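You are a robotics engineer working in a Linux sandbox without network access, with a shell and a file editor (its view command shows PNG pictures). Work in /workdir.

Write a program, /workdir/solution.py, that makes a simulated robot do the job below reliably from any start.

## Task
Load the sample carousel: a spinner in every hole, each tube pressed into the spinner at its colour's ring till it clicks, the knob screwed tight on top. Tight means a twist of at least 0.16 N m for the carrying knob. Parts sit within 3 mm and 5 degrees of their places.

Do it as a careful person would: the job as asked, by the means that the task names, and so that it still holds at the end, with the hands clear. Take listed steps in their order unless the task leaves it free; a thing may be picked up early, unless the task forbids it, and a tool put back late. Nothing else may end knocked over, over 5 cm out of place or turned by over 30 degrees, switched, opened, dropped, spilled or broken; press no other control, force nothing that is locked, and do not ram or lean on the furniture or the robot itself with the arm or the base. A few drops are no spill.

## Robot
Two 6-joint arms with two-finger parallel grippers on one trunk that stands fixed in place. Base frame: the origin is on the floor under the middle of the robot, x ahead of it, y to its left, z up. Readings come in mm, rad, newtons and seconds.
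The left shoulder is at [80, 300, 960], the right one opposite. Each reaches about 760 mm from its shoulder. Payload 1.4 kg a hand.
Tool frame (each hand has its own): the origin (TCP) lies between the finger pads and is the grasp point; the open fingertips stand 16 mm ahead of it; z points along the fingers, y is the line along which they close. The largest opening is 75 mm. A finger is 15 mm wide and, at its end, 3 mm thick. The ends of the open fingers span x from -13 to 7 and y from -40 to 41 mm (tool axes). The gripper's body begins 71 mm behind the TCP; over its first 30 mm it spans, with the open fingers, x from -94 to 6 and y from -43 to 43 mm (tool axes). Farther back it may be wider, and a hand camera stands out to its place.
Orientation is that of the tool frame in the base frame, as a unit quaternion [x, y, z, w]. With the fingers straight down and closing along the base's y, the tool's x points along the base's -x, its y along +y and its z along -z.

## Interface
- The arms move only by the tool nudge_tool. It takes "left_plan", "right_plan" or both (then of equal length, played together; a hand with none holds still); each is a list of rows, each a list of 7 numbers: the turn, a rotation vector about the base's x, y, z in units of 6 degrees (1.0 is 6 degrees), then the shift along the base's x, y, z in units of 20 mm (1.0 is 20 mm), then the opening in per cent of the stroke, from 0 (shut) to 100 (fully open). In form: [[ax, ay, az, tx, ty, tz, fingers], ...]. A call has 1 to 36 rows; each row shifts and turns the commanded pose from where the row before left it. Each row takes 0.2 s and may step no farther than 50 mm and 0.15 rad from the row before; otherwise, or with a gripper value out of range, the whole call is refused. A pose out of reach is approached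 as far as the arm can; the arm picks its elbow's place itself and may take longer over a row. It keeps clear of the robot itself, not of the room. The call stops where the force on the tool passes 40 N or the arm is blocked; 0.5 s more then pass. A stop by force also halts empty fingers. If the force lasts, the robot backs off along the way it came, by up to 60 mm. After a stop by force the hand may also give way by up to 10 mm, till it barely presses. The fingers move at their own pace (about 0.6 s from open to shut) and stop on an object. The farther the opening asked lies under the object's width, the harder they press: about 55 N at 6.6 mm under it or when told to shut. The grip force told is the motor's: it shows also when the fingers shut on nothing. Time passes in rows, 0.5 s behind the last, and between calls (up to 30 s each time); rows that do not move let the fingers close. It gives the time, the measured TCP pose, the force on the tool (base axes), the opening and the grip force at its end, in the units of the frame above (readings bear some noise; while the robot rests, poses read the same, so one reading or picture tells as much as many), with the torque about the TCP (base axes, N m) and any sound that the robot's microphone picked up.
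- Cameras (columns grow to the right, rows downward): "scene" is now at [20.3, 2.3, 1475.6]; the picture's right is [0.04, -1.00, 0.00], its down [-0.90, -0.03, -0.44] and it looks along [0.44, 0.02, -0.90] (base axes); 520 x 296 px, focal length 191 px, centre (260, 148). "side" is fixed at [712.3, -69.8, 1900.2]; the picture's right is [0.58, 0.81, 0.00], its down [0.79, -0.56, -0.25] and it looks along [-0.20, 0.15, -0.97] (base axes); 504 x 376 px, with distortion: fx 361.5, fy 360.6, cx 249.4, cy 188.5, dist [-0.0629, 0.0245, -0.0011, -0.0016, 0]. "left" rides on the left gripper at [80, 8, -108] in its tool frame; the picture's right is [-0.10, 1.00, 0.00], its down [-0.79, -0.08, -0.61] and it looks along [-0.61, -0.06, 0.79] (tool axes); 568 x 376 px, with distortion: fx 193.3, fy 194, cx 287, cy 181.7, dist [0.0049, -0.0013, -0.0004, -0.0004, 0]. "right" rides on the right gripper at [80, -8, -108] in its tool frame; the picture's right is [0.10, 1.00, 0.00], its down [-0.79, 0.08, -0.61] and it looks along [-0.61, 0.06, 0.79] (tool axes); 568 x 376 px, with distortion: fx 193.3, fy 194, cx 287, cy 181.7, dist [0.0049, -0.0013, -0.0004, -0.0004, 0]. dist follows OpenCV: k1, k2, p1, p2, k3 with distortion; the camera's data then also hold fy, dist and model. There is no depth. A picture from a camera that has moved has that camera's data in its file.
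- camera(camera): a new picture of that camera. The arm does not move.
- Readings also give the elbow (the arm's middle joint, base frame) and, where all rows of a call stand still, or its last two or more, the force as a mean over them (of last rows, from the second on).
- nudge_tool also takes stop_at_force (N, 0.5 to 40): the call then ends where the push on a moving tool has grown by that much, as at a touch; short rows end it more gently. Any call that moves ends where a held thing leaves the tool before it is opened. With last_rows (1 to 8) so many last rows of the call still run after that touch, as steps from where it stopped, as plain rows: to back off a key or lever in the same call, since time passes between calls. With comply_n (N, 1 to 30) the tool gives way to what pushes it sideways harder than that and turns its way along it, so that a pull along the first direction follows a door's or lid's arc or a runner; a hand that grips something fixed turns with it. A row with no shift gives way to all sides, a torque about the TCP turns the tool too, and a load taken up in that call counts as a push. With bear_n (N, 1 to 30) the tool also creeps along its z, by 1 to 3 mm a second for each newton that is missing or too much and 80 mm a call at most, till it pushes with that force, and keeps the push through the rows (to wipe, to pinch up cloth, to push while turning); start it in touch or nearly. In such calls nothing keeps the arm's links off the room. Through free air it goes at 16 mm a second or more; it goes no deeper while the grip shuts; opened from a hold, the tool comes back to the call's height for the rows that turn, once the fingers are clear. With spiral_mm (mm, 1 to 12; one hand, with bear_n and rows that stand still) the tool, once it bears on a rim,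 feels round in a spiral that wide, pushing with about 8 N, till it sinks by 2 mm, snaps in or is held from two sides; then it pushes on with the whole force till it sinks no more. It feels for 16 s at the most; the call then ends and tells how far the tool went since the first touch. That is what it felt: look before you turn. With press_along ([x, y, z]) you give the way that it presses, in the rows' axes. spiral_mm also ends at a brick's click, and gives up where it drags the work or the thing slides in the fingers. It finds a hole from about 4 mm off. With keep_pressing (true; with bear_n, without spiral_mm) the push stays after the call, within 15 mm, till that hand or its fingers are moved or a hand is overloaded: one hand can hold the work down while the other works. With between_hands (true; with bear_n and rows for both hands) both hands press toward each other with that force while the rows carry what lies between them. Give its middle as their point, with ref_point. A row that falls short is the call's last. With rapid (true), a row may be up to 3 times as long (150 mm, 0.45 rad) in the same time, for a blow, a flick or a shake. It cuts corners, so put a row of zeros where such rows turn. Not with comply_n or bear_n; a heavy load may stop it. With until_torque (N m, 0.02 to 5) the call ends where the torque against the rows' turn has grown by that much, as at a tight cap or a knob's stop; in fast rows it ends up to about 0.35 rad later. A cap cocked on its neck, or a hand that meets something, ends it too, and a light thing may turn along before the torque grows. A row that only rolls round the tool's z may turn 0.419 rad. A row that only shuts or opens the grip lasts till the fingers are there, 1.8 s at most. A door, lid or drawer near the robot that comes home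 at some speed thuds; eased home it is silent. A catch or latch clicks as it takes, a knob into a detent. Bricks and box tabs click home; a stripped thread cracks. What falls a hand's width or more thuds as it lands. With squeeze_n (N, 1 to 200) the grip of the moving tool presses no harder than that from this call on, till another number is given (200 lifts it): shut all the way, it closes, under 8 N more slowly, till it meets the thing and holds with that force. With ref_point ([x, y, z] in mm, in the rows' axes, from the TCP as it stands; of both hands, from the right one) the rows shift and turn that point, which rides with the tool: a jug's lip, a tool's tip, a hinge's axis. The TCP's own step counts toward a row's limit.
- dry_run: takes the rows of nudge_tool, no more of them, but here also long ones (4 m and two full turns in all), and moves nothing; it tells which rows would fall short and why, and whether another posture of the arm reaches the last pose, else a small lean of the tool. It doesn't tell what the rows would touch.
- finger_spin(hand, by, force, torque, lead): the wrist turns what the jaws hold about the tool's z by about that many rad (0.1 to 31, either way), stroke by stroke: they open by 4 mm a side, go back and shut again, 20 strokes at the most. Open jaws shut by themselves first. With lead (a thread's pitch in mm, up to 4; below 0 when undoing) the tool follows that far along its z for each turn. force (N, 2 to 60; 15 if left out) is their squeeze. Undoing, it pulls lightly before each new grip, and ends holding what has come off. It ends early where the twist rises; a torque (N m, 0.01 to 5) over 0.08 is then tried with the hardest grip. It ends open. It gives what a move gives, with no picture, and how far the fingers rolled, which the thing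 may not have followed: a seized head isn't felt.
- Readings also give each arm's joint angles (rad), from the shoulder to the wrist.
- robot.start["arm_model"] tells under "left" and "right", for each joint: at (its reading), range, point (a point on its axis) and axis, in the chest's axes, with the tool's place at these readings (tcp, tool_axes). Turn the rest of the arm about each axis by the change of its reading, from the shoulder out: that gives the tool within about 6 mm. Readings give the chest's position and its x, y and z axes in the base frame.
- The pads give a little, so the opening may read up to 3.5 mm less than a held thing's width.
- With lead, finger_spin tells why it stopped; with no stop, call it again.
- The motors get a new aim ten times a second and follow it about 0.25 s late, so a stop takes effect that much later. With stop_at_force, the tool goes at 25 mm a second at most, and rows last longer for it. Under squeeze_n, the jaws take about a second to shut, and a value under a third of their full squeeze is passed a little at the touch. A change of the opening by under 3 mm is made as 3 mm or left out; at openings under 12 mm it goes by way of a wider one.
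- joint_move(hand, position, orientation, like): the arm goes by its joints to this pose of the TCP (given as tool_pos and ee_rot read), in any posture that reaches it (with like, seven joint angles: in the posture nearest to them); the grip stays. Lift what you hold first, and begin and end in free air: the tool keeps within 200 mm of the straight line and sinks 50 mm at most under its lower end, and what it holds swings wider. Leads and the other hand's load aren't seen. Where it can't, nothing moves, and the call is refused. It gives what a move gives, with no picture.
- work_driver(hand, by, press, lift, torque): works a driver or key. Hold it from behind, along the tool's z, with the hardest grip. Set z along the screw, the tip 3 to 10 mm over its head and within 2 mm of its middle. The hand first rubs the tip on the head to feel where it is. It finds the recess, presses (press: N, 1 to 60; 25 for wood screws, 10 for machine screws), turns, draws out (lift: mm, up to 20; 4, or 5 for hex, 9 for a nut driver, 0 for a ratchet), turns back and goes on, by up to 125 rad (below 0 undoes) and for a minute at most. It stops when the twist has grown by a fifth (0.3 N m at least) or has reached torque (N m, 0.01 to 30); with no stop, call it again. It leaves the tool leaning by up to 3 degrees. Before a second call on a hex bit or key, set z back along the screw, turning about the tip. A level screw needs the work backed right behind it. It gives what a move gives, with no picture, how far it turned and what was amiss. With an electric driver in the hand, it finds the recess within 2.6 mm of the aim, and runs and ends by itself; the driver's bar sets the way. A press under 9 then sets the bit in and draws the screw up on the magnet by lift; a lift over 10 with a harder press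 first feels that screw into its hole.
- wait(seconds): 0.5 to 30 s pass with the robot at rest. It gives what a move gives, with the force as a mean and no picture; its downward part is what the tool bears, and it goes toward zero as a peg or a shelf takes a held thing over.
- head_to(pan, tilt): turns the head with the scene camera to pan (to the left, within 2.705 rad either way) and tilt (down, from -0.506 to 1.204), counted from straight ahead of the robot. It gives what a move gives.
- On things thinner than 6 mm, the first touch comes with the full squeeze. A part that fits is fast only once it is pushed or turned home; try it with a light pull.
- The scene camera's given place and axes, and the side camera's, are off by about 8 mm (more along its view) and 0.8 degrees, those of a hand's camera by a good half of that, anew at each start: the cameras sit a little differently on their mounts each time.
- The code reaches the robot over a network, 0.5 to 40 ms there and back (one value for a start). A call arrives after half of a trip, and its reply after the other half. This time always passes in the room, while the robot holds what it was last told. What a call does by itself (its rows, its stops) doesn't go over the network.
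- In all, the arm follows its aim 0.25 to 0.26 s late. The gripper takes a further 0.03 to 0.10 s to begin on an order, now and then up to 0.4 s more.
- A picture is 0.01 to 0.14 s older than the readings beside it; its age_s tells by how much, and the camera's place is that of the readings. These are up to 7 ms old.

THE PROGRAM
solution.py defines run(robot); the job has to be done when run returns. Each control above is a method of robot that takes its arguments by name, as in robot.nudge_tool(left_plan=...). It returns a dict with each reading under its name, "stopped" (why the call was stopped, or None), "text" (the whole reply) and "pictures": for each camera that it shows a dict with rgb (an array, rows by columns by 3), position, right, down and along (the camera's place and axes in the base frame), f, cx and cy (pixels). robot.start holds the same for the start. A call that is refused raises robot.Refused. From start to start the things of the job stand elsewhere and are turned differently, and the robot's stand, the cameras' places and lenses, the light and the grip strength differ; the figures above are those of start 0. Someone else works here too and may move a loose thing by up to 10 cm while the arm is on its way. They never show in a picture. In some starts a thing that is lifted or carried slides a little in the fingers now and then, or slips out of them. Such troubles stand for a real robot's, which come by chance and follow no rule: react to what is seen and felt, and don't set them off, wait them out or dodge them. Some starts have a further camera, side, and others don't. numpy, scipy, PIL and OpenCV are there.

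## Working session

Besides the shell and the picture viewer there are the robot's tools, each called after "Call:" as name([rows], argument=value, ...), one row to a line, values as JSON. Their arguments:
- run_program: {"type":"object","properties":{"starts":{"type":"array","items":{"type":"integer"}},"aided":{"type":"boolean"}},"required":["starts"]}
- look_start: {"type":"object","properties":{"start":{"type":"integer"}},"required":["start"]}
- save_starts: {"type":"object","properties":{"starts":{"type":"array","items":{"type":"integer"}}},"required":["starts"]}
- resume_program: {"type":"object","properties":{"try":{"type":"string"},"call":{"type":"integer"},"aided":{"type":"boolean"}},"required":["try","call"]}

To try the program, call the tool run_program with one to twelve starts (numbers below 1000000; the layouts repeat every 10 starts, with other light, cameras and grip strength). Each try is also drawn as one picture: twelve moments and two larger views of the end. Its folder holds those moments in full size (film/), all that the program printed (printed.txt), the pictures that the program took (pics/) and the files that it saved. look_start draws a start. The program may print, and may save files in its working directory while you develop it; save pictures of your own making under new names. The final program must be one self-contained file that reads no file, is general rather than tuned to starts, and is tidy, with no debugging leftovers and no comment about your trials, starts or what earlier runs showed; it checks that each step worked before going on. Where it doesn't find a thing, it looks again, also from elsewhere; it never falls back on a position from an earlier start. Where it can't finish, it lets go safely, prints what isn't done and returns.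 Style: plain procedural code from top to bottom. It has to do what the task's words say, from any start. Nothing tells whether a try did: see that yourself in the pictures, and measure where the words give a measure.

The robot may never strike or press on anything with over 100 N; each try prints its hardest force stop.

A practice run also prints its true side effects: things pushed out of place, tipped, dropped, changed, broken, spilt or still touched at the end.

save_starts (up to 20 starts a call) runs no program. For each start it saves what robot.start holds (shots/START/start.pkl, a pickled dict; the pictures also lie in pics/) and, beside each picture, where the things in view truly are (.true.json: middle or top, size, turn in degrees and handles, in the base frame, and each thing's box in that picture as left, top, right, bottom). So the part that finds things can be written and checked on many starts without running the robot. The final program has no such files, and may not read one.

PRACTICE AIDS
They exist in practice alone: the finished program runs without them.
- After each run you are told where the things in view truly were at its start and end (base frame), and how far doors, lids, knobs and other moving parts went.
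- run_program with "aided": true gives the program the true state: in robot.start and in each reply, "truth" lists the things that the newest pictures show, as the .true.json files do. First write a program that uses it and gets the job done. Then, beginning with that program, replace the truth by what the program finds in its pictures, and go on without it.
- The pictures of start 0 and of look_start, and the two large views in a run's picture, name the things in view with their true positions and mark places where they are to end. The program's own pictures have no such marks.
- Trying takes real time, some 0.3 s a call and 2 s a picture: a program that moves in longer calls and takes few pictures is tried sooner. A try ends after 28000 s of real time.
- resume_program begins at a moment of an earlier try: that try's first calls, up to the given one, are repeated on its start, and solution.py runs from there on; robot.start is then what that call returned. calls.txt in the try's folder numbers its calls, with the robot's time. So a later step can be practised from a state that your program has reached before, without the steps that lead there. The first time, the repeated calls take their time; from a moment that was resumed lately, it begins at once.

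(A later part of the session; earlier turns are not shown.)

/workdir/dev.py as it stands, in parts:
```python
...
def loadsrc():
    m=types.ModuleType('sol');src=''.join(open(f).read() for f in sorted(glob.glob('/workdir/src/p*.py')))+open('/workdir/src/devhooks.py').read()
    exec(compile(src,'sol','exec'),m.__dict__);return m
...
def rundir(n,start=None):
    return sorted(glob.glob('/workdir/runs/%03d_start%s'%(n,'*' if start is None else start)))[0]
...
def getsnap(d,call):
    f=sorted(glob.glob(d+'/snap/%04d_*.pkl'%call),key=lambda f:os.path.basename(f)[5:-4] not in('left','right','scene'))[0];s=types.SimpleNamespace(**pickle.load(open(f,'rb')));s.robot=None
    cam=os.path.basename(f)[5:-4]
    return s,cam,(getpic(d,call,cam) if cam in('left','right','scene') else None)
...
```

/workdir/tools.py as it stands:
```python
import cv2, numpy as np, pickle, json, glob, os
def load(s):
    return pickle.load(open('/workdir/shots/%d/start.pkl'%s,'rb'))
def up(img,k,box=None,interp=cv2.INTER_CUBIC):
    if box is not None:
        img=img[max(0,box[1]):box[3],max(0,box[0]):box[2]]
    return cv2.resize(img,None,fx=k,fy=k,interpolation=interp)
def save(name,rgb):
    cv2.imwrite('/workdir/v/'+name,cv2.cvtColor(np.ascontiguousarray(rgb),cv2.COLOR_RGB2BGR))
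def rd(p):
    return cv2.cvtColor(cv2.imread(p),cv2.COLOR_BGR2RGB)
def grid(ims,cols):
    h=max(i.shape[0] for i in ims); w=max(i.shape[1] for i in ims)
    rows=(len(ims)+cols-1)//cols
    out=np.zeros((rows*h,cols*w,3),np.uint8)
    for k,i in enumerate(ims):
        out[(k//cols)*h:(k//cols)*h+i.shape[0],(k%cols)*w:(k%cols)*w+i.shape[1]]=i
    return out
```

```bash
cd /workdir && cat src/p4_motion.py src/p5_search.py
```

```text
# ---------------------------------------------------------------- keeping clear

class Setback(Exception):
    """A step did not work as planned."""


def hand_balls(s, hand, opening, loaded):
    """Balls in the tool frame that fill a hand and, if loaded, the part that it holds."""
    finger = FINGER_BALLS + [0, opening / 2, 0, 0]
    balls = [finger, finger * [1, -1, 1, 1], BODY_BALLS,
             [CAMERA_BALL * [1, np.sign(s.arms[hand].eye[1]), 1, 1]]]
    tcp, rot = true_tool(s, hand)[:2]
    for name in carried_by(s, hand) if loaded else []:
        origin, axes, _ = pose(s, name)
        for low, high, radius in CYLINDERS_FOR_CLEARANCE[kind_of(name)]:
            for height in np.arange(low + min(radius, 5), high, 12):
                balls.append([[*(origin + height * axes[:, 2] - tcp) @ rot, radius]])
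    return np.vstack(balls)


def arm_balls(s, hand, q, balls):
    """The centres and radii of the balls that fill a whole arm, at each row of joint angles."""
    tcp, rot, axes, points, _ = true_tool(s, hand, np.atleast_2d(q))
    start, end = arm_nodes(tcp, rot, axes, points)[:, ARM_BALLS[:, :2].T.astype(int)].swapaxes(0, 1)
    centres = [tcp[:, None] + balls[:, :3] @ rot.swapaxes(1, 2), start + ARM_BALLS[:, 2:3] * (end - start)]
    return np.concatenate(centres, 1), np.concatenate([balls[:, 3], ARM_BALLS[:, 3]])


def arm_gap(s, hand, q, postures=None):
    """The room to spare between the arms at each row of joint angles, up to 40; links need more of it than hands.

    The other arm counts where it is, or else in each of the given postures.
    """
    sides = []
    for which, angles in ((hand, q), (other(hand), s.arms[other(hand)].q if postures is None else postures)):
        centres, radii = arm_balls(s, which, np.array(angles), hand_balls(s, which, s.arms[which].opening, True))
        radii[-len(ARM_BALLS):] += 6
        sides += [centres.reshape(-1, 3), np.tile(radii + 14, len(centres))]
    gaps = (cdist(sides[0], sides[2]) - sides[3]).min(1) - sides[1]
    return np.minimum(gaps.reshape(len(np.atleast_2d(q)), -1).min(1), 40)


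def trunk_of(s, hand):
    """The robot's own body, as padded cylinders and boxes."""
    return SimpleNamespace(
        cylinders=[[0, 0, 700, *UP, 850, 55, 0], [*s.arms[hand].points[0] + [10, 0, -50], *UP, 100, 25, 35]],
        boxes=[(np.array([62.0, 0.0, 832.0]), np.eye(3), np.array([122.0, 428.0, 35.0]))], walls=[])


def obstacles(s, hand, ignore=()):
    """What an arm has to keep clear of besides the other arm: its trunk, the bench, and what stands there."""
    known, things = {}, trunk_of(s, hand)
    things.walls += [[*UP, -pose(s, "bench")[0][2]], *s.walls]
    for name in sorted(bodies(s) - set(ignore)):
        origin, rot, _ = pose(s, name, known)
        if name in BLOCKS:
            half = np.array(BLOCKS[name][:3]) * [1, 1, 0.5]
            if name == "tube rack" and not s.parts.keys() & TUBES:
                half += [10, 10, 75]
            things.boxes.append((origin + half * UP, rot, half))
        elif root_of(s, name) not in HANDS:
            things.cylinders += [[*origin + low * rot[:, 2], *rot[:, 2], high - low, radius, 0]
                                 for low, high, radius in CYLINDERS_FOR_CLEARANCE[kind_of(name)]]
    return things


def outside(excess):
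    """The signed distance to a solid, from how far a point lies beyond it along each of its axes."""
    return (np.sqrt(sum(np.maximum(e, 0) ** 2 for e in excess))
            + np.minimum(np.max(excess, axis=0), 0))


def clearance(s, hand, q, balls, things):
    """The least gap between the arm and the obstacles at each row of joint angles, up to 40."""
    centres, radii = arm_balls(s, hand, q, balls)
    gaps = np.full(centres.shape[:2], 40.0)
    for *normal, offset in things.walls:
        gaps = np.minimum(gaps, centres @ normal + offset - radii)
    for middle, rot, half in things.boxes:
        excess = np.abs((centres - middle) @ rot) - half
        gaps = np.minimum(gaps, outside(np.moveaxis(excess, 2, 0)) - radii)
    low, high = centres.min((0, 1)) - 90, centres.max((0, 1)) + 90
    centres = centres.astype(np.float32)
    for row in np.array(things.cylinders, np.float32):
        axis, (length, radius, pad) = row[3:6], row[6:]
        middle, extent = row[:3] + axis * length / 2, np.abs(axis) * length / 2 + radius + pad
        if (middle + extent > low).all() and (middle - extent < high).all():
            off = centres - middle
            along = off @ axis
            across = np.sqrt(np.maximum(np.einsum("nki,nki->nk", off, off) - along ** 2, 0))
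            gaps = np.minimum(gaps, outside([across - radius, np.abs(along) - length / 2]) - pad - radii)
    return gaps.min(1)


def effort(a, b):
    """About how far the hand and the arm travel between two postures, in mm."""
    return length_of((b - a) * [550, 500, 400, 240, 200, 130])


def between(a, b, step):
    return np.linspace(a, b, int(effort(a, b) / step) + 2)[1:]


def route(s, hand, goal):
    """Postures that lead to the goal through free air, by a raised or drawn-in way if need be, or None."""
    arm, things = s.arms[hand], obstacles(s, hand)
    balls = hand_balls(s, hand, max(arm.opening, arm.order), True)
    ends = np.array([arm.q, goal])
    gaps = lambda q: np.column_stack([clearance(s, hand, q, balls, things), arm_gap(s, hand, q)])
    end_gaps = gaps(ends)
    if end_gaps[1].min() < -3:
        note("goal blocked", hand, end_gaps[1])  #DEV
        return None
    tcps, rots = true_tool(s, hand, ends)[:2]
    rise, back, tilt = combinations([0, 30, 60, 100, 150, 220], [0, 50, 120, 200], [0, 0.3])
    stops = []
    for end, tcp, rot in zip(ends, tcps, rots):
        outward = unit((tcp - arm.points[0]) * [1, 1, 0])
        q = joints_for(s, hand, tcp + np.outer(rise, UP) - np.outer(back, outward),
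                       turn(np.outer(tilt, np.cross(outward, UP))) @ rot)[1:]
        q = q[room_of(arm, q) > 0.05]
        stops.append([end, *q[gaps(q).min(1) > 15]] if len(q) else [end])
    ways = sorted(([ends[0], a, b, goal] for a in stops[0] for b in stops[1]),
                  key=lambda way: sum(effort(a, b) for a, b in zip(way, way[1:])))
    shortfalls = {}

    def shortfall(a, b):
        key = a.tobytes() + b.tobytes()
        if key not in shortfalls:
            q = between(a, b, 14)
            away = length_of(true_tool(s, hand, q)[0][:, None] - tcps)
            needed = np.minimum((end_gaps - 2 + 0.25 * np.maximum(away - 15, 0)[..., None]).min(1), 25)
            shortfalls[key] = (needed - gaps(q)).max()
        return shortfalls[key]

    for allowed in (0, 8):
        for way in ways[:400]:
            if all(shortfall(way[k], way[k + 1]) <= allowed for k in (0, 2, 1)):
                return np.vstack([between(a, b, 36) for a, b in zip(way, way[1:]) if effort(a, b) > 0.1]
                                 or [goal[None]])
    return None


# ---------------------------------------------------------------- moving

def spaced(arm, a, b):
    """Postures that lead from a to b in steps short enough for the rows of a call."""
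    tcp, rot = forward(arm, np.array([a, b]))[:2]
    count = int(max(length_of(tcp[1] - tcp[0]) / 45, length_of(turn_between(*rot)) / 0.135)) + 1
    stops = np.linspace(a, b, count + 1)
    return [b] if count == 1 else [q for pair in zip(stops, stops[1:]) for q in spaced(arm, *pair)]


def send(s, hand, aims, orders=None, **options):
    """Play joint commands, with an opening for each, as the rows of as few calls as possible."""
    arm = s.arms[hand]
    orders = [arm.order] * len(aims) if orders is None else orders
    path, openings = [arm.aim], []
    for aim, order in zip(aims, orders):
        steps = spaced(arm, path[-1], aim)
        path += steps
        openings += [np.clip(order / OPEN * 100, 0, 100)] * len(steps)
    tcp, rot = forward(arm, np.array(path))[:2]
    rows = np.column_stack([turn_between(rot[:-1], rot[1:]) / (6 * DEG), np.diff(tcp, axis=0) / 20,
                            openings]).round(6)
    arm.aim, arm.order = path[-1], orders[-1]
    for part in np.array_split(rows, -(-len(rows) // 36)):
        try:
            reply = s.robot.nudge_tool(**{hand + "_plan": part.tolist()}, **options)
        except s.robot.Refused as refusal:
            retake_command(s, hand)
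            raise Setback(f"a move of the {hand} arm was refused: {refusal}") from None
        take_readings(s, reply)
        arm.calls += 1
        if reply["stopped"] or "out of reach" in reply["text"]:
            retake_command(s, hand)
            if reply["stopped"] or "meet the other arm" in reply["text"]:
                raise Setback(f"the {hand} arm stopped: {reply['stopped'] or 'the other arm was in its way'}")
            return


def retake_command(s, hand):
    """Set an arm's command anew, to where the arm is: stops shift it, and the rows' errors add up."""
    arm = s.arms[hand]
    arm.aim = np.clip(arm.q + lag_at(arm, arm.q).mean(0), arm.low - 0.05, arm.high - 0.02)
    tcp, rot = forward(arm, arm.aim)[:2]
    try:
        take_readings(s, s.robot.joint_move(hand=hand, position=tcp.tolist(), like=np.insert(arm.aim, 2, 0).tolist(),
                                            orientation=Rotation.from_matrix(rot).as_quat().tolist()))
        arm.calls = 0
    except s.robot.Refused as refusal:  #DEV
        note("REFUSED", refusal)  #DEV
        arm.calls = np.inf  #DEV
    except s.robot.Refused:
        arm.calls = np.inf


def lag_at(arm, q):
    """How far each joint's command has to run ahead of it, down and up its range, in a posture."""
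    reach = length_of((forward(arm, q)[0] - arm.points[0])[:2])
    return arm.lag + LAG_GROWTH * (reach / 400 - 1.05) + arm.local_lag * np.exp(-(effort(arm.q, q) / 150) ** 2)


def commands_along(arm, path):
    """Commands that lead the joints along a path, each running ahead of its joint by the friction."""
    aims, lag, at, way = [], arm.aim - arm.q, arm.q, np.zeros(6, int)
    for q in path:
        way = np.where(np.abs(q - at) > 0.04 * DEG, np.sign(q - at), way).astype(int)
        lag = np.where(way != 0, lag_at(arm, q)[(way + 1) // 2, range(6)], lag)
        at = np.where(np.abs(q - at) > 0.04 * DEG, q, at)
        aims.append(at + lag)
    return np.array(aims), way


def follow(s, hand, path, free=True, ease=0.8, learn=True):
    """Move along a path of postures, and at its end ease the commands' lead by a share.

    What the joints fall short by corrects the friction that is reckoned with nearby, and in free
    air also everywhere. A move through free air backs off if it ends in a touch.
    """
    arm, start = s.arms[hand], s.arms[hand].q
    aims, way = commands_along(arm, path)
    taken_up = start + 0.85 * (aims[0] - path[0]) + 0.15 * (arm.aim - start)
    rest = np.where(way != 0, (1 - ease) * aims[-1] + ease * (path[-1] + lag_at(arm, path[-1]).mean(0)), aims[-1])
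    arm.local_lag = arm.local_lag * np.exp(-(effort(start, path[-1]) / 150) ** 2)
    send(s, hand, [taken_up, *aims, *[aims[-1]] * 3, rest])
    note("follow", hand, "n", len(path), "move", (path[-1] - start) / DEG, "miss", (arm.q - path[-1]) / DEG,  #DEV
         "mm", forward(arm, arm.q)[0] - forward(arm, path[-1])[0])  #DEV
    miss = length_of(forward(arm, arm.q)[0] - forward(arm, path[-1])[0])
    if free and (length_of(s.now[hand + "_ft_force"]) > 14 or miss > 28):
        back = np.vstack([start, path[:effort(arm.q, path).argmin()]])[::-1]
        send(s, hand, back[:np.argmax(np.r_[effort(arm.q, back) > 50, True]) + 1])
        raise Setback(f"the {hand} hand met something")
    if learn and 0 < arm.calls < np.inf:
        side, short = ((way + 1) // 2, range(6)), np.clip(path[-1] - arm.q, -DEG, DEG) * (way != 0)
        arm.local_lag[side] = np.clip(arm.local_lag[side] + short * [0.2, 0.55, 0.3, 0.3, 0.2, 0.2], -DEG, DEG)
        if free and arm.q[2] > 52 * DEG:
            arm.lag[side] += 0.25 * short
            arm.lag = np.clip(arm.lag, LAG - 0.6 * np.abs(LAG), LAG + 0.6 * np.abs(LAG))


def line(s, hand, tcp, rot, step):
    """The postures along a straight line from where the tool truly is to a pose."""
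    here, axes = true_tool(s, hand)[:2]
    rotation = turn_between(axes, rot)
    count = int(max(length_of(tcp - here), 200 * length_of(rotation)) / step) + 1
    share = np.linspace(0, 1, count + 1)[1:, None]
    path = joints_for(s, hand, here + share * (tcp - here), turn(share * rotation) @ axes)
    if room_of(s.arms[hand], path).min() < -0.05:
        raise Setback(f"a pose is out of the {hand} arm's reach")
    return path


def glide(s, hand, tcp, rot=None, step=12, free=True):
    follow(s, hand, line(s, hand, tcp, true_tool(s, hand)[1] if rot is None else rot, step), free)


def rise(s, hand, height):
    """Lift a hand straight up by as much of a height as its arm reaches."""
    tcp, rot = true_tool(s, hand)[:2]
    path = joints_for(s, hand, tcp + np.outer(np.linspace(0, height, int(height / 8) + 2)[1:], UP), rot)
    follow(s, hand, path[:max(np.cumprod(room_of(s.arms[hand], path) > -0.05).sum(), 1)], free=False)


def travel(s, hand, goal):
    """Go to a posture through free air."""
    arm = s.arms[hand]
    for _ in range(2):
        if arm.calls > 8:
            retake_command(s, hand)
        path = route(s, hand, goal)
        if path is None:
            raise Setback(f"no free way for the {hand} arm")
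        follow(s, hand, path)
        if effort(arm.q, goal) < 45:
            return
    raise Setback(f"the {hand} arm fell short of its goal")


def set_fingers(s, hand, opening, squeeze=None):
    arm = s.arms[hand]
    options = {} if squeeze is None else {"squeeze_n": squeeze}
    if squeeze is not None or abs(arm.order - opening) > 1 or abs(arm.opening - opening) > 3:
        send(s, hand, [arm.aim] * 4, [opening] * 4, **options)


# ---------------------------------------------------------------- searching a picture

CELL = 4.0
# The height of the plane in which a body is sought, its radius, and the turns that are tried.
SOUGHT = {"carousel": (PLATE_Z, 104, np.arange(0, 360, 9) * DEG),
          "spinner rack": (55, 112, np.arange(0, 180, 9) * DEG),
          "tube rack": (60, 106, np.arange(0, 180, 9) * DEG),
          "knob": (22, 24, [0.0])}


def put(s, name, xy, yaw, spread=(40, 40, 0.2)):
    """Say that a stand, or a part, stands on the bench."""
    if name in STANDS:
        reset(s, name, [*xy, yaw], spread)
        s.found.add(name)
    else:
        seat_part(s, name, "bench", [*xy, 0], [*spread[:2], 0.2, 0.004, 0.004])


def plane_grid(centre, half):
    steps = np.arange(-int(half / CELL), int(half / CELL) + 1) * CELL
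    return centre + np.stack([*np.meshgrid(steps, steps), np.zeros((len(steps),) * 2)], -1)


def likeness(s, lens, image, name, centre, reach, yaws):
    """The places within reach of a centre that look most like a body: score, x, y and turn."""
    height, radius, _ = SOUGHT[kind_of(name)]
    trial = copy_of(s)
    centre = np.array([*centre[:2], pose(s, "bench")[0][2] + height])
    patch, area = plane_grid(centre, radius + 24), plane_grid(centre, radius + 24 + reach)
    pixels = project(lens, area)
    blur = max(0.6 * length_of(centre - lens.at) / lens.focal[0] / CELL, 0.7)
    view = sample(image, pixels)
    view = cv2.GaussianBlur(cv2.medianBlur(view, 5) if name == "tube rack" else view, (0, 0), 0.7)
    margin = len(patch) // 2
    inside = in_picture(lens, pixels)[margin:-margin, margin:-margin]
    scores = []
    for yaw in yaws:
        put(trial, name, centre[:2], yaw)
        names = [name] if name == "tube rack" else carried_by(trial, name)
        depth, colour = cast(draw_scene(trial, {}, names, ()), lens.at, patch.reshape(-1, 3))
        drawn = cv2.GaussianBlur(colour.reshape(patch.shape).astype(np.float32), (0, 0), blur)
        mask = cv2.dilate(np.isfinite(depth).reshape(patch.shape[:2]).astype(np.float32),
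                          cv2.getStructuringElement(cv2.MORPH_ELLIPSE, (9, 9)))
        scores.append(correlation(view, drawn, mask, 0.2 if name == "tube rack" else 2) * inside)
    best, which = np.max(scores, 0), np.argmax(scores, 0)
    peaks = np.argwhere((best == cv2.dilate(best, np.ones((11, 11)))) & (best > 0))
    return sorted(((best[i, j], *area[i + margin, j + margin, :2], yaws[which[i, j]]) for i, j in peaks),
                  reverse=True)


def features(rgb, strongest=2):
    """Colours as brightness and hue, with a limit to the hue's strength."""
    grey = rgb.mean(-1, keepdims=True)
    hue = 1.2 * (rgb - grey) / (grey + 40)
    hue /= np.maximum(length_of(hue) / strongest, 1)[..., None]
    return np.concatenate([np.sqrt(grey / 255), hue], -1).astype(np.float32)


def correlation(view, drawn, mask, strongest):
    """How well a masked drawing agrees with each place in a view, in brightness and in hue."""
    def summed(values, weights):
        return cv2.matchTemplate(values, weights, cv2.TM_CCORR)

    view, drawn, mask = features(view, strongest), features(drawn, strongest), mask / mask.sum()
    mean = (drawn * mask[..., None]).sum((0, 1))
    means = np.stack([summed(view[..., c], mask) for c in range(4)], -1)
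    spread = summed((view ** 2).sum(2), mask) - (means ** 2).sum(2)
    own = (mask[..., None] * (drawn - mean) ** 2).sum()
    agreed = summed(view, mask[..., None] * (drawn - mean)) / np.sqrt((np.maximum(spread, 0) + 0.05 * own) * own)
    return agreed - length_of(means[..., 1:] - mean[1:])


def search(s, lens, picture, name, centre, reach):
    """The likeliest places of a body in a picture, best first: score, x, y and turn."""
    image, yaws = picture["rgb"].astype(np.float32), SOUGHT[kind_of(name)][2]
    places = []
    for _, x, y, yaw in likeness(s, lens, image, name, centre, reach, yaws)[:4]:
        finer = yaw + np.arange(-3, 4) * 3 * DEG if len(yaws) > 1 else yaws
        places += likeness(s, lens, image, name, [x, y], 20, finer)[:1]
    return sorted(places, reverse=True)
```

```bash
cd /workdir && cat src/p9_run.py && cat dev.py && cat t17.py
```

```text
# ---------------------------------------------------------------- after a setback

TRIES = 8


def find_again(s, name):
    """Look for a stand, or a part on the bench, that isn't where it was."""
    origin, rot, _ = pose(s, name)
    put(s, name, origin[:2], bearing(rot[:, 0]))
    hands = sorted(HANDS, key=lambda hand: length_of(true_tool(s, hand)[0] - origin))
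    if not any(recognise(s, hand, photograph(s, hand), name) for hand in hands):
        confirm(s, name, overview(s, [name])[name])
    s.doubted.discard(name)


def find_lost(s, name):
    """Look for a part that has got away: in the place it was bound for, where it came from, or wherever it fell."""
    for place in s.haunts[name]:
        if place.on == "bench":
            confirm(s, name, overview(s, [name])[name])
        else:
            settle(s, name, place)
        if seen_from_around(s, name):
            return
    del s.parts[name]
    find_fallen(s, name)


def free_hand(s, hand):
    """Open a hand that holds no part, and lift it clear of things."""
    arm = s.arms[hand]
    for name in carried_by(s, hand):
        if not holds(s, hand, name):
            del s.parts[name]
    if not carried_by(s, hand) and arm.order < 5:
        set_fingers(s, hand, min(arm.opening + 18, OPEN))
    for _ in range(5):
        if clearance(s, hand, arm.q, hand_balls(s, hand, arm.opening, True), obstacles(s, hand))[0] < 8:
            rise(s, hand, 35)


def resting_places(s, name):
    """Where a part in a hand can be put back: the free slots of its rack, or its spot on the bench."""
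    home = s.haunts[name][1]
    if home.on not in BLOCKS:
        return [home]
    taken = [part.at[:2] for part in s.parts.values() if part.on == home.on]
    return [place_on(home.on, slot, home.mouth, home.depth) for slot in SLOTS
            if all(length_of(slot - at) > 1 for at in taken)]


def put_back(s, hand):
    """Take the part in a hand back to where it came from, or else lay it on the bench."""
    for name in carried_by(s, hand):
        plans = [plan_transfer(s, hand, name, place) for place in resting_places(s, name)]
        plan = min(plans, key=lambda plan: plan.cost)
        note("PUT BACK", name, plan.place.at, plan.cost, plan.tilt / DEG, plan.depth)  #DEV
        if np.isfinite(plan.cost):
            s.haunts[name] = s.haunts[name][0], plan.place
            set_in(s, plan)
            let_sink(s, plan)
        else:
            lay_down(s, hand, name)
        check_seat(s, name)


def recover(s):
    """Get the hands free and apart, and find again what has been moved or has got away.

    A part that lies in the fingers so that it can hardly be set in is put back, to be taken anew.
    """
    for hand in HANDS:
        free_hand(s, hand)
    for hand in sorted(HANDS, key=lambda hand: len(carried_by(s, hand))):
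        if arm_gap(s, hand, s.arms[hand].q)[0] < 0:
            fold(s, hand)
    s.parts = {name: part for name, part in s.parts.items() if not (part.fallen and name in s.doubted)}
    s.doubted &= bodies(s)
    for name in sorted(s.doubted):
        find_again(s, name)
    for name, (place, _) in sorted(s.haunts.items()):
        if name not in s.parts:
            find_lost(s, name)
        if lies(s, name) and all(plan_transfer(s, hand, name, place).cost > 12 for hand in HANDS):
            take_anyhow(s, name)
    for hand in HANDS:
        if any(plan_transfer(s, hand, name, s.haunts[name][0]).cost > 6 for name in carried_by(s, hand)):
            put_back(s, hand)


def persist(s, step, *arguments):
    """Do a step, and after a setback take stock and try it again in another way."""
    s.tried = []
    for attempt in range(TRIES):
        try:
            if attempt or s.doubted:
                recover(s)
            return step(s, *arguments)
        except Setback:
            note("SETBACK", step.__name__, arguments, _sys.exc_info()[1], "\n" + _tb.format_exc())  #DEV
            snapshot(s, "setback")  #DEV
            if attempt == TRIES - 1:
                raise


# ---------------------------------------------------------------- the job

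def load(s, names, hole):
    plan = best_transfer(s, names, hole)
    take(s, plan)
    set_in(s, plan)
    let_sink(s, plan)


def load_spinner(s, hole):
    if not spinner_at(s, hole):
        load(s, [name for name in SPINNERS if root_of(s, name) != "carousel"], hole)
    check_seat(s, spinner_at(s, hole))


def load_tube(s, hole):
    if root_of(s, TUBES[hole]) != "carousel":
        s.clicked = False
        load(s, [TUBES[hole]], hole)
    check_seat(s, TUBES[hole])


def steps_of(s):
    """The job's steps in their order, each with its name; far holes come first, while the way to them is free."""
    middle, colours = point_on(s, "carousel") * [1, 1, 0], list(COLOURS)
    holes = sorted(range(len(HOLES)), key=lambda hole: -point_on(s, "carousel", 0, HOLES[hole]) @ middle)
    steps = [(f"set a spinner at the {colours[hole]} ring", load_spinner, hole) for hole in holes]
    for hole in holes:
        steps += [(f"set the {TUBES[hole]} in", load_tube, hole), (f"press the {TUBES[hole]} home", press, TUBES[hole])]
    return steps + [("set the knob on", start_knob), ("tighten the knob", tighten_knob)]


def run(robot):
    robot = Logged(robot)  #DEV
    s = new_state(robot)
    steps = [("find the things and load the carousel",)]
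    try:
        lift_hands(s)
        persist(s, survey)
        steps = steps_of(s)
        while steps:
            persist(s, *steps[0][1:])
            snapshot(s, "done")  #DEV
            steps.pop(0)
        print("The carousel is loaded and its knob is tight.")
    except Setback as setback:
        note("FAILED", setback, _tb.format_exc())  #DEV
        print(f"Stopped, as {setback}. Not done:", "; ".join(step[0] for step in steps))
    s.doubted, s.haunts = set(), {name: places for name, places in s.haunts.items() if name in s.parts}
    for hand in HANDS:
        try:
            free_hand(s, hand)
            persist(s, put_back, hand)
            persist(s, fold, hand)
        except Setback as setback:
            print(f"The {hand} arm is not cleared away, as {setback}.")
import sys,types,pickle,time,copy
from tools import *
np.set_printoptions(precision=2,suppress=True,linewidth=200)
def loadsrc():
    m=types.ModuleType('sol');src=''.join(open(f).read() for f in sorted(glob.glob('/workdir/src/p*.py')))+open('/workdir/src/devhooks.py').read()
    exec(compile(src,'sol','exec'),m.__dict__);return m
def overlay(rgb,shown,k=3,box=None,gam=.7,text=''):
    im=up((255*(rgb/255.)**gam).astype('u1'),k).copy()
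    if shown is not None:
        e,rest,ok=shown
        for u,o in zip(e.pixels,ok):
            cv2.circle(im,tuple(np.round((u*k+(k-1)/2)*16).astype(int)),12,(0,255,0) if o else (255,0,255),-1,cv2.LINE_AA,4)
    im=im[::-1,::-1]
    if box is not None: im=im[max(0,box[1])*k:box[3]*k,max(0,box[0])*k:box[2]*k]
    im=np.ascontiguousarray(im);cv2.putText(im,text,(5,20),0,0.6,(255,255,0),2)
    return im
def wire(M,s,hand,pic,names,k=8,centre=None,half=(40,40),gam=.6,text=''):
    """zoomed crop with the model's edges as dots"""
    known={};lens=M.hand_lens(s,hand,pic,known)
    e=M.joined(M.outline(s,M.draw_scene(s,known),lens,names,known,spacing=1.2),M.finger_outline(s,hand,lens,known) if hand in names else None)
    u=M.project(lens,np.array(centre)[None])[0].round().astype(int)
    x0,y0=max(u[0]-half[0],0),max(u[1]-half[1],0)
    im=up((255*(pic['rgb']/255.)**gam).astype('u1'),k,(x0,y0,u[0]+half[0],u[1]+half[1])).copy()
    if e is not None:
        for p in M.project(lens,e.points): cv2.circle(im,tuple(np.round(((p-[x0,y0])*k+(k-1)/2)*16).astype(int)),16,(255,0,0),-1,cv2.LINE_AA,4)
    im=np.ascontiguousarray(im[::-1,::-1]);cv2.putText(im,text,(5,20),0,0.6,(255,255,0),2)
    return im

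def rundir(n,start=None):
    return sorted(glob.glob('/workdir/runs/%03d_start%s'%(n,'*' if start is None else start)))[0]
def getpic(d,call,cam):
    S=[c for c,t in snaps(d) if t==cam];F=sorted((f for f in glob.glob(d+'/pics/*_%s.json'%cam) if not os.path.basename(f).startswith('000')),key=lambda f:int(os.path.basename(f).split('_')[0]))
    f=F[S.index(call)-len(S)]
    j=json.load(open(f));j['rgb']=rd(f[:-4]+'png');return j
def snaps(d): return [(int(os.path.basename(f)[:4]),os.path.basename(f)[5:-4]) for f in sorted(glob.glob(d+'/snap/*.pkl'))]
def getsnap(d,call):
    f=sorted(glob.glob(d+'/snap/%04d_*.pkl'%call),key=lambda f:os.path.basename(f)[5:-4] not in('left','right','scene'))[0];s=types.SimpleNamespace(**pickle.load(open(f,'rb')));s.robot=None
    cam=os.path.basename(f)[5:-4]
    return s,cam,(getpic(d,call,cam) if cam in('left','right','scene') else None)
def getcalls(d):
    out=[];f=open(d+'/calls.pkl','rb')
    while True:
        try: out.append(pickle.load(f))
        except EOFError: return out
from dev import *
M=loadsrc()
def view(run,start,call,k=2):
    s,cam,pic=getsnap(rundir(run,start),call)
    r=M.fit_picture(s,cam,pic,sorted(M.bodies(s)))
    return overlay(pic['rgb'],s.shown,k=k,text='%d/%d call %d'%(run,start,call))
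if __name__=='__main__':
    a=[tuple(map(int,x.split(','))) for x in sys.argv[1:]]
    ims=[view(*x) for x in a]
    if len(ims)%2: ims.append(ims[0]*0)
    save('t17.png',np.vstack([np.hstack(ims[i:i+2]) for i in range(0,len(ims),2)]))
```

```bash
cd /workdir && cut -c1-230 runs/031_start104/log.txt | grep -v "follow" | head -120; ls runs/031_start104/snap | head -80 | tr '\n' ' '
```

```text
[2 4s] look left left:0.87/169 ROOTS  
[4 8s] look right right:1.00/176 ROOTS  
[10 19s] overview scene carousel [  0.8  610.28  34.02   2.67   0.21 434.28 254.02   0.94]
[10 20s] overview scene spinner rack [  0.81 514.28 310.02   1.94   0.22 530.28 242.02   1.83]
[10 22s] overview scene tube rack [   0.72  486.28 -265.98    1.62    0.43  506.28  302.02    1.94]
[10 22s] overview scene knob [  0.89 458.28 -25.98   0.     0.59 642.28  18.02   0.  ]
[11 25s] look left left:0.98/170 ROOTS  
[12 26s] look right right:1.00/176 ROOTS  
[12 26s] hidden 0.00
[12 26s] view left az -30.00 dist 270.00 q [25.49 39.85 48.42 59.81 87.61 -3.83]
[14 34s] recognise left carousel [  0.76 618.28 118.02   2.72] shares [0.91 0.91 0.91] of 352.00
[14 34s] hidden 0.00
[14 34s] view left az 30.00 dist 270.00 q [ 37.97  40.42  61.84  51.73 134.77  59.11]
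[16 42s] recognise left carousel [  0.84 624.88 123.08   2.67] shares [0.78 0.78 0.79] of 410.00
[17 47s] hidden 0.00
[17 47s] view right az 40.00 dist 270.00 q [36.62 36.17 74.14 17.73 87.34 -2.08]
[19 56s] recognise right carousel [  0.39 659.6  160.41   2.67] shares [0.22 0.85 0.22] of 423.00
[19 56s] hidden 0.00
[19 56s] view right az -10.00 dist 320.00 q [11.61  2.29 92.86 60.97 96.28 19.74]
[21 62s] recognise right tube rack [   0.13  482.28 -265.98    1.57] shares [0.82 0.82 0.82] of 94.00
[21 63s] recognise right tube rack [   0.03  510.28 -205.98    0.31] shares [0.09 0.04 0.09] of 90.00
[21 63s] hidden 0.00
[21 63s] view right az 60.00 dist 320.00 q [-20.44  16.42  81.58  63.16  60.13 -59.74]
[23 70s] recognise right tube rack [   0.07  474.28 -273.98    1.88] shares [0.19 0.15 0.13] of 97.00
[23 70s] recognise right tube rack [   0.05  526.28 -325.98    0.  ] shares [0.13 0.13 0.12] of 97.00
[23 70s] recognise right tube rack [   0.01  622.28 -349.98    0.89] shares [0.05 0.05 0.05] of 88.00
[23 70s] hidden 0.00
[23 70s] view right az 20.00 dist 320.00 q [ -0.17   1.27  93.95  60.81  80.95 -19.23]
[25 74s] recognise right tube rack [   0.13  478.28 -261.98    1.62] shares [0.8  0.81 0.8 ] of 94.00
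[25 74s] recognise right tube rack [   0.    518.28 -301.98    0.16] shares [0.14 0.14 0.17] of 90.00
[25 74s] hidden 0.00
[25 74s] view right az -60.00 dist 320.00 q [ 30.36  28.65  63.85  73.79 118.9   69.88]
[27 79s] recognise right tube rack [   0.11  482.28 -253.98    1.68] shares [0.13 0.26 0.28] of 92.00
[27 79s] recognise right tube rack [   0.03  438.28 -201.98    0.  ] shares [0.19 0.2  0.17] of 59.00
[27 80s] recognise right tube rack [   0.02  518.28 -197.98    0.1 ] shares [0.09 0.12 0.09] of 89.00
[27 80s] hidden 0.00
[27 80s] view right az -30.00 dist 320.00 q [ 21.26  12.34  81.07  64.77 100.48  31.66]
[29 85s] recognise right tube rack [   0.11  478.28 -265.98    1.41] shares [0.2  0.17 0.19] of 94.00
[29 85s] recognise right tube rack [   0.03  534.28 -221.98    3.04] shares [0.15 0.18 0.16] of 91.00
[29 85s] hidden 0.00
[29 85s] view right az 40.00 dist 320.00 q [ -6.84   7.51  86.6   67.3   72.52 -45.11]
[31 89s] recognise right tube rack [   0.08  490.28 -265.98    1.47] shares [0.27 0.28 0.3 ] of 93.00
[31 89s] hidden 0.00
[31 89s] view right az 80.00 dist 320.00 q [-26.3   37.46  58.17  68.01  48.17 -70.42]
[32 92s] TEXT nudge_tool stopped in row 14 (right hand): the arm was blocked; the commanded pose is now the measured one ['the right forearm leant on something, up to 22 N', 'stops so far: 1', 'stopped in row 14 (right hand): the 
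[33 93s] TEXT joint_move None ['stops so far: 1']
[34 97s] TEXT nudge_tool None ['stops so far: 1']
[34 98s] hidden 0.12
[34 98s] view left az 20.00 dist 270.00 q [  8.04   3.44 105.26  42.04 102.11  26.71]
[35 102s] TEXT nudge_tool None ['stops so far: 1']
[36 104s] recognise left tube rack [  0.42 498.28 314.02   1.94] shares [0.09 0.09 0.08] of 77.00
[36 104s] recognise left tube rack [  0.19 518.28 270.02   1.94] shares [0.05 0.05 0.06] of 96.00
[36 104s] recognise left tube rack [  0.18 522.28 370.02   0.16] shares [0.07 0.09 0.06] of 87.00
[36 104s] hidden 0.12
[36 104s] view left az -50.00 dist 320.00 q [-23.4   15.6   82.16  71.25  56.99 -68.13]
[37 108s] TEXT nudge_tool None ['stops so far: 1']
[38 110s] recognise left tube rack [  0.36 490.28 338.02   1.94] shares [0.14 0.16 0.16] of 58.00
[38 111s] recognise left tube rack [  0.31 470.28 378.02   1.99] shares [0.19 0.19 0.19] of 47.00
[38 111s] recognise left tube rack [  0.28 454.28 418.02   2.46] shares [0.06 0.06 0.06] of 34.00
[38 111s] hidden 0.12
[38 111s] view left az -20.00 dist 320.00 q [ -7.6    8.65  85.33  65.64  77.6  -23.43]
[39 113s] TEXT nudge_tool None ['stops so far: 1']
[40 115s] recognise left tube rack [  0.45 494.28 326.02   1.94] shares [0.29 0.3  0.32] of 74.00
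[40 115s] recognise left tube rack [  0.2  446.28 382.02   0.1 ] shares [0.04 0.   0.  ] of 45.00
[40 115s] recognise left tube rack [  0.18 618.28 202.02   2.62] shares [0.11 0.08 0.08] of 37.00
[41 118s] TEXT nudge_tool None ['stops so far: 1']
[41 118s] hidden 0.00
[41 118s] view right az 10.00 dist 550.00 q [ 0.54 36.21 59.93 28.74 80.78 -6.19]
[42 123s] TEXT nudge_tool None ['stops so far: 1']
[43 125s] recognise right tube rack [   0.1   994.28 -145.98    1.47] shares [0.19 0.19 0.19] of 62.00
[43 125s] recognise right tube rack [   0.03  994.28 -353.98    1.57] shares [0.2 0.2 0.2] of 65.00
[43 125s] hidden 0.00
[43 125s] view right az -10.00 dist 550.00 q [ 21.26  37.    59.87  19.8  115.87  14.87]
[44 128s] TEXT nudge_tool None ['stops so far: 1']
[45 129s] recognise right tube rack [   0.1   990.28 -109.98    1.57] shares [0.31 0.31 0.31] of 61.00
[45 129s] recognise right tube rack [   0.07  990.28 -213.98    1.57] shares [0.32 0.32 0.32] of 59.00
[45 130s] recognise right tube rack [   0.07  986.28 -317.98    1.47] shares [0.14 0.14 0.14] of 58.00
[45 130s] hidden 0.00
[45 130s] view right az 10.00 dist 550.00 q [ 0.53 36.22 59.93 28.76 80.78 -6.19]
[46 132s] TEXT nudge_tool None ['stops so far: 1']
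[47 134s] recognise right tube rack [   0.11  994.28 -153.98    1.68] shares [0.2  0.16 0.18] of 61.00
[47 134s] recognise right tube rack [   0.03  994.28 -353.98    1.57] shares [0.25 0.25 0.25] of 65.00
[47 134s] SETBACK survey () the tube rack was not found 
Traceback (most recent call last):
  File "solution.py", line 2426, in persist
    return step(s, *arguments)
  File "solution.py", line 1525, in survey
    sort_tubes(s, confirm(s, "tube rack", places["tube rack"]))
                  ~~~~~~~^^^^^^^^^^^^^^^^^^^^^^^^^^^^^^^^^^^^^
  File "solution.py", line 1465, in confirm
    raise Setback(f"the {name} was not found")
<run_path>.Setback: the tube rack was not found

[48 139s] TEXT nudge_tool None ['stops so far: 1']
[49 141s] TEXT head_to None ['stops so far: 1']
[50 144s] overview scene carousel [  0.79 630.28 110.02   2.67   0.18 862.28 370.02   0.31]
[50 145s] overview scene spinner rack [  0.79 518.28 314.02   1.94   0.27 534.28 250.02   1.78]
[50 146s] overview scene tube rack [   0.47  490.28 -265.98    1.62    0.18  510.28  310.02    1.94]
[50 146s] overview scene knob [  0.88 462.28 -25.98   0.     0.65 658.28 106.02   0.  ]
[51 149s] overview left tube rack [   0.47  490.28 -265.98    1.62    0.18  510.28  310.02    1.94]
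[52 152s] overview right tube rack [   0.47  490.28 -265.98    1.62    0.18  510.28  310.02    1.94]
[53 155s] TEXT nudge_tool None ['stops so far: 1']
[54 159s] TEXT nudge_tool None ['stops so far: 1']
[55 159s] TEXT head_to None ['stops so far: 1']
[56 161s] overview scene tube rack [   0.48  490.28 -265.98    1.62    0.29 1046.28 -293.98    1.62]
[57 164s] overview left tube rack [   0.48  490.28 -265.98    1.62    0.34  226.28  554.02    1.57]
[58 167s] overview right tube rack [   0.48  490.28 -265.98    1.62    0.34  226.28  554.02    1.57]
[59 168s] TEXT joint_move None ['stops so far: 1']
[60 172s] TEXT nudge_tool None ['stops so far: 1']
[61 176s] TEXT nudge_tool None ['stops so far: 1']
[62 177s] TEXT head_to None ['stops so far: 1']
[63 179s] overview scene tube rack [   0.48  490.28 -265.98    1.62    0.34  226.28  554.02    1.57]
[64 182s] overview left tube rack [   0.48  490.28 -265.98    1.62    0.34  226.28  554.02    1.57]
[65 184s] overview right tube rack [   0.48  490.28 -265.98    1.62    0.34  226.28  554.02    1.57]
[66 189s] TEXT nudge_tool None ['stops so far: 1']
[67 192s] TEXT nudge_tool None ['stops so far: 1']
[68 197s] TEXT nudge_tool None ['stops so far: 1']
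[69 201s] TEXT nudge_tool None ['stops so far: 1']
[70 202s] TEXT head_to None ['stops so far: 1']
[71 204s] overview scene tube rack [   0.48  490.28 -265.98    1.62    0.34  226.28  554.02    1.57]
0002_left.pkl 0004_right.pkl 0010_scene.pkl 0011_left.pkl 0012_right.pkl 0014_left.pkl 0016_left.pkl 0019_right.pkl 0021_right.pkl 0023_right.pkl 0025_right.pkl 0027_right.pkl 0029_right.pkl 0031_right.pkl 0036_left.pkl 0038_left.pkl 0040_left.pkl 0043_right.pkl 0045_right.pkl 0047_right.pkl 0047_setback.pkl 0050_scene.pkl 0051_left.pkl 0052_right.pkl 0056_scene.pkl 0057_left.pkl 0058_right.pkl 0063_scene.pkl 0064_left.pkl 0065_right.pkl 0071_scene.pkl 0072_left.pkl 0073_right.pkl 0074_left.pkl 0075_right.pkl 0079_left.pkl 0081_left.pkl 0084_right.pkl 0086_right.pkl 0088_right.pkl 0090_right.pkl 0092_right.pkl 0094_right.pkl 0096_right.pkl 0098_right.pkl 0101_right.pkl 0103_right.pkl 0105_right.pkl 0107_right.pkl 0109_right.pkl 0111_right.pkl 0111_setback.pkl 0114_scene.pkl 0115_left.pkl 0116_right.pkl 0120_scene.pkl 0121_left.pkl 0122_right.pkl 0126_scene.pkl 0127_left.pkl 0128_right.pkl 0133_left.pkl 0136_left.pkl 0139_right.pkl 0142_left.pkl 0144_left.pkl 0146_left.pkl 0148_left.pkl 0150_left.pkl 0152_left.pkl 0154_left.pkl 0157_left.pkl 0159_left.pkl 0161_left.pkl 0164_right.pkl 0166_right.pkl 0168_right.pkl 0168_setback.pkl 0171_scene.pkl 0172_left.pkl 
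```

```bash
cd /workdir && cat > t40.py <<'EOF'
from dev import *
M=loadsrc()
d=rundir(31,104)
ims=[]
for call in (21,23,25,27,29,31):
    s,cam,pic=getsnap(d,call)
    im=np.ascontiguousarray(pic['rgb'][::-1,::-1]);cv2.putText(im,str(call),(5,20),0,0.6,(255,255,0),2)
    ims.append(im)
save('t40.png',np.vstack([np.hstack(ims[i:i+3]) for i in (0,3)]))
EOF
python t40.py
```

```text
(no output)
```

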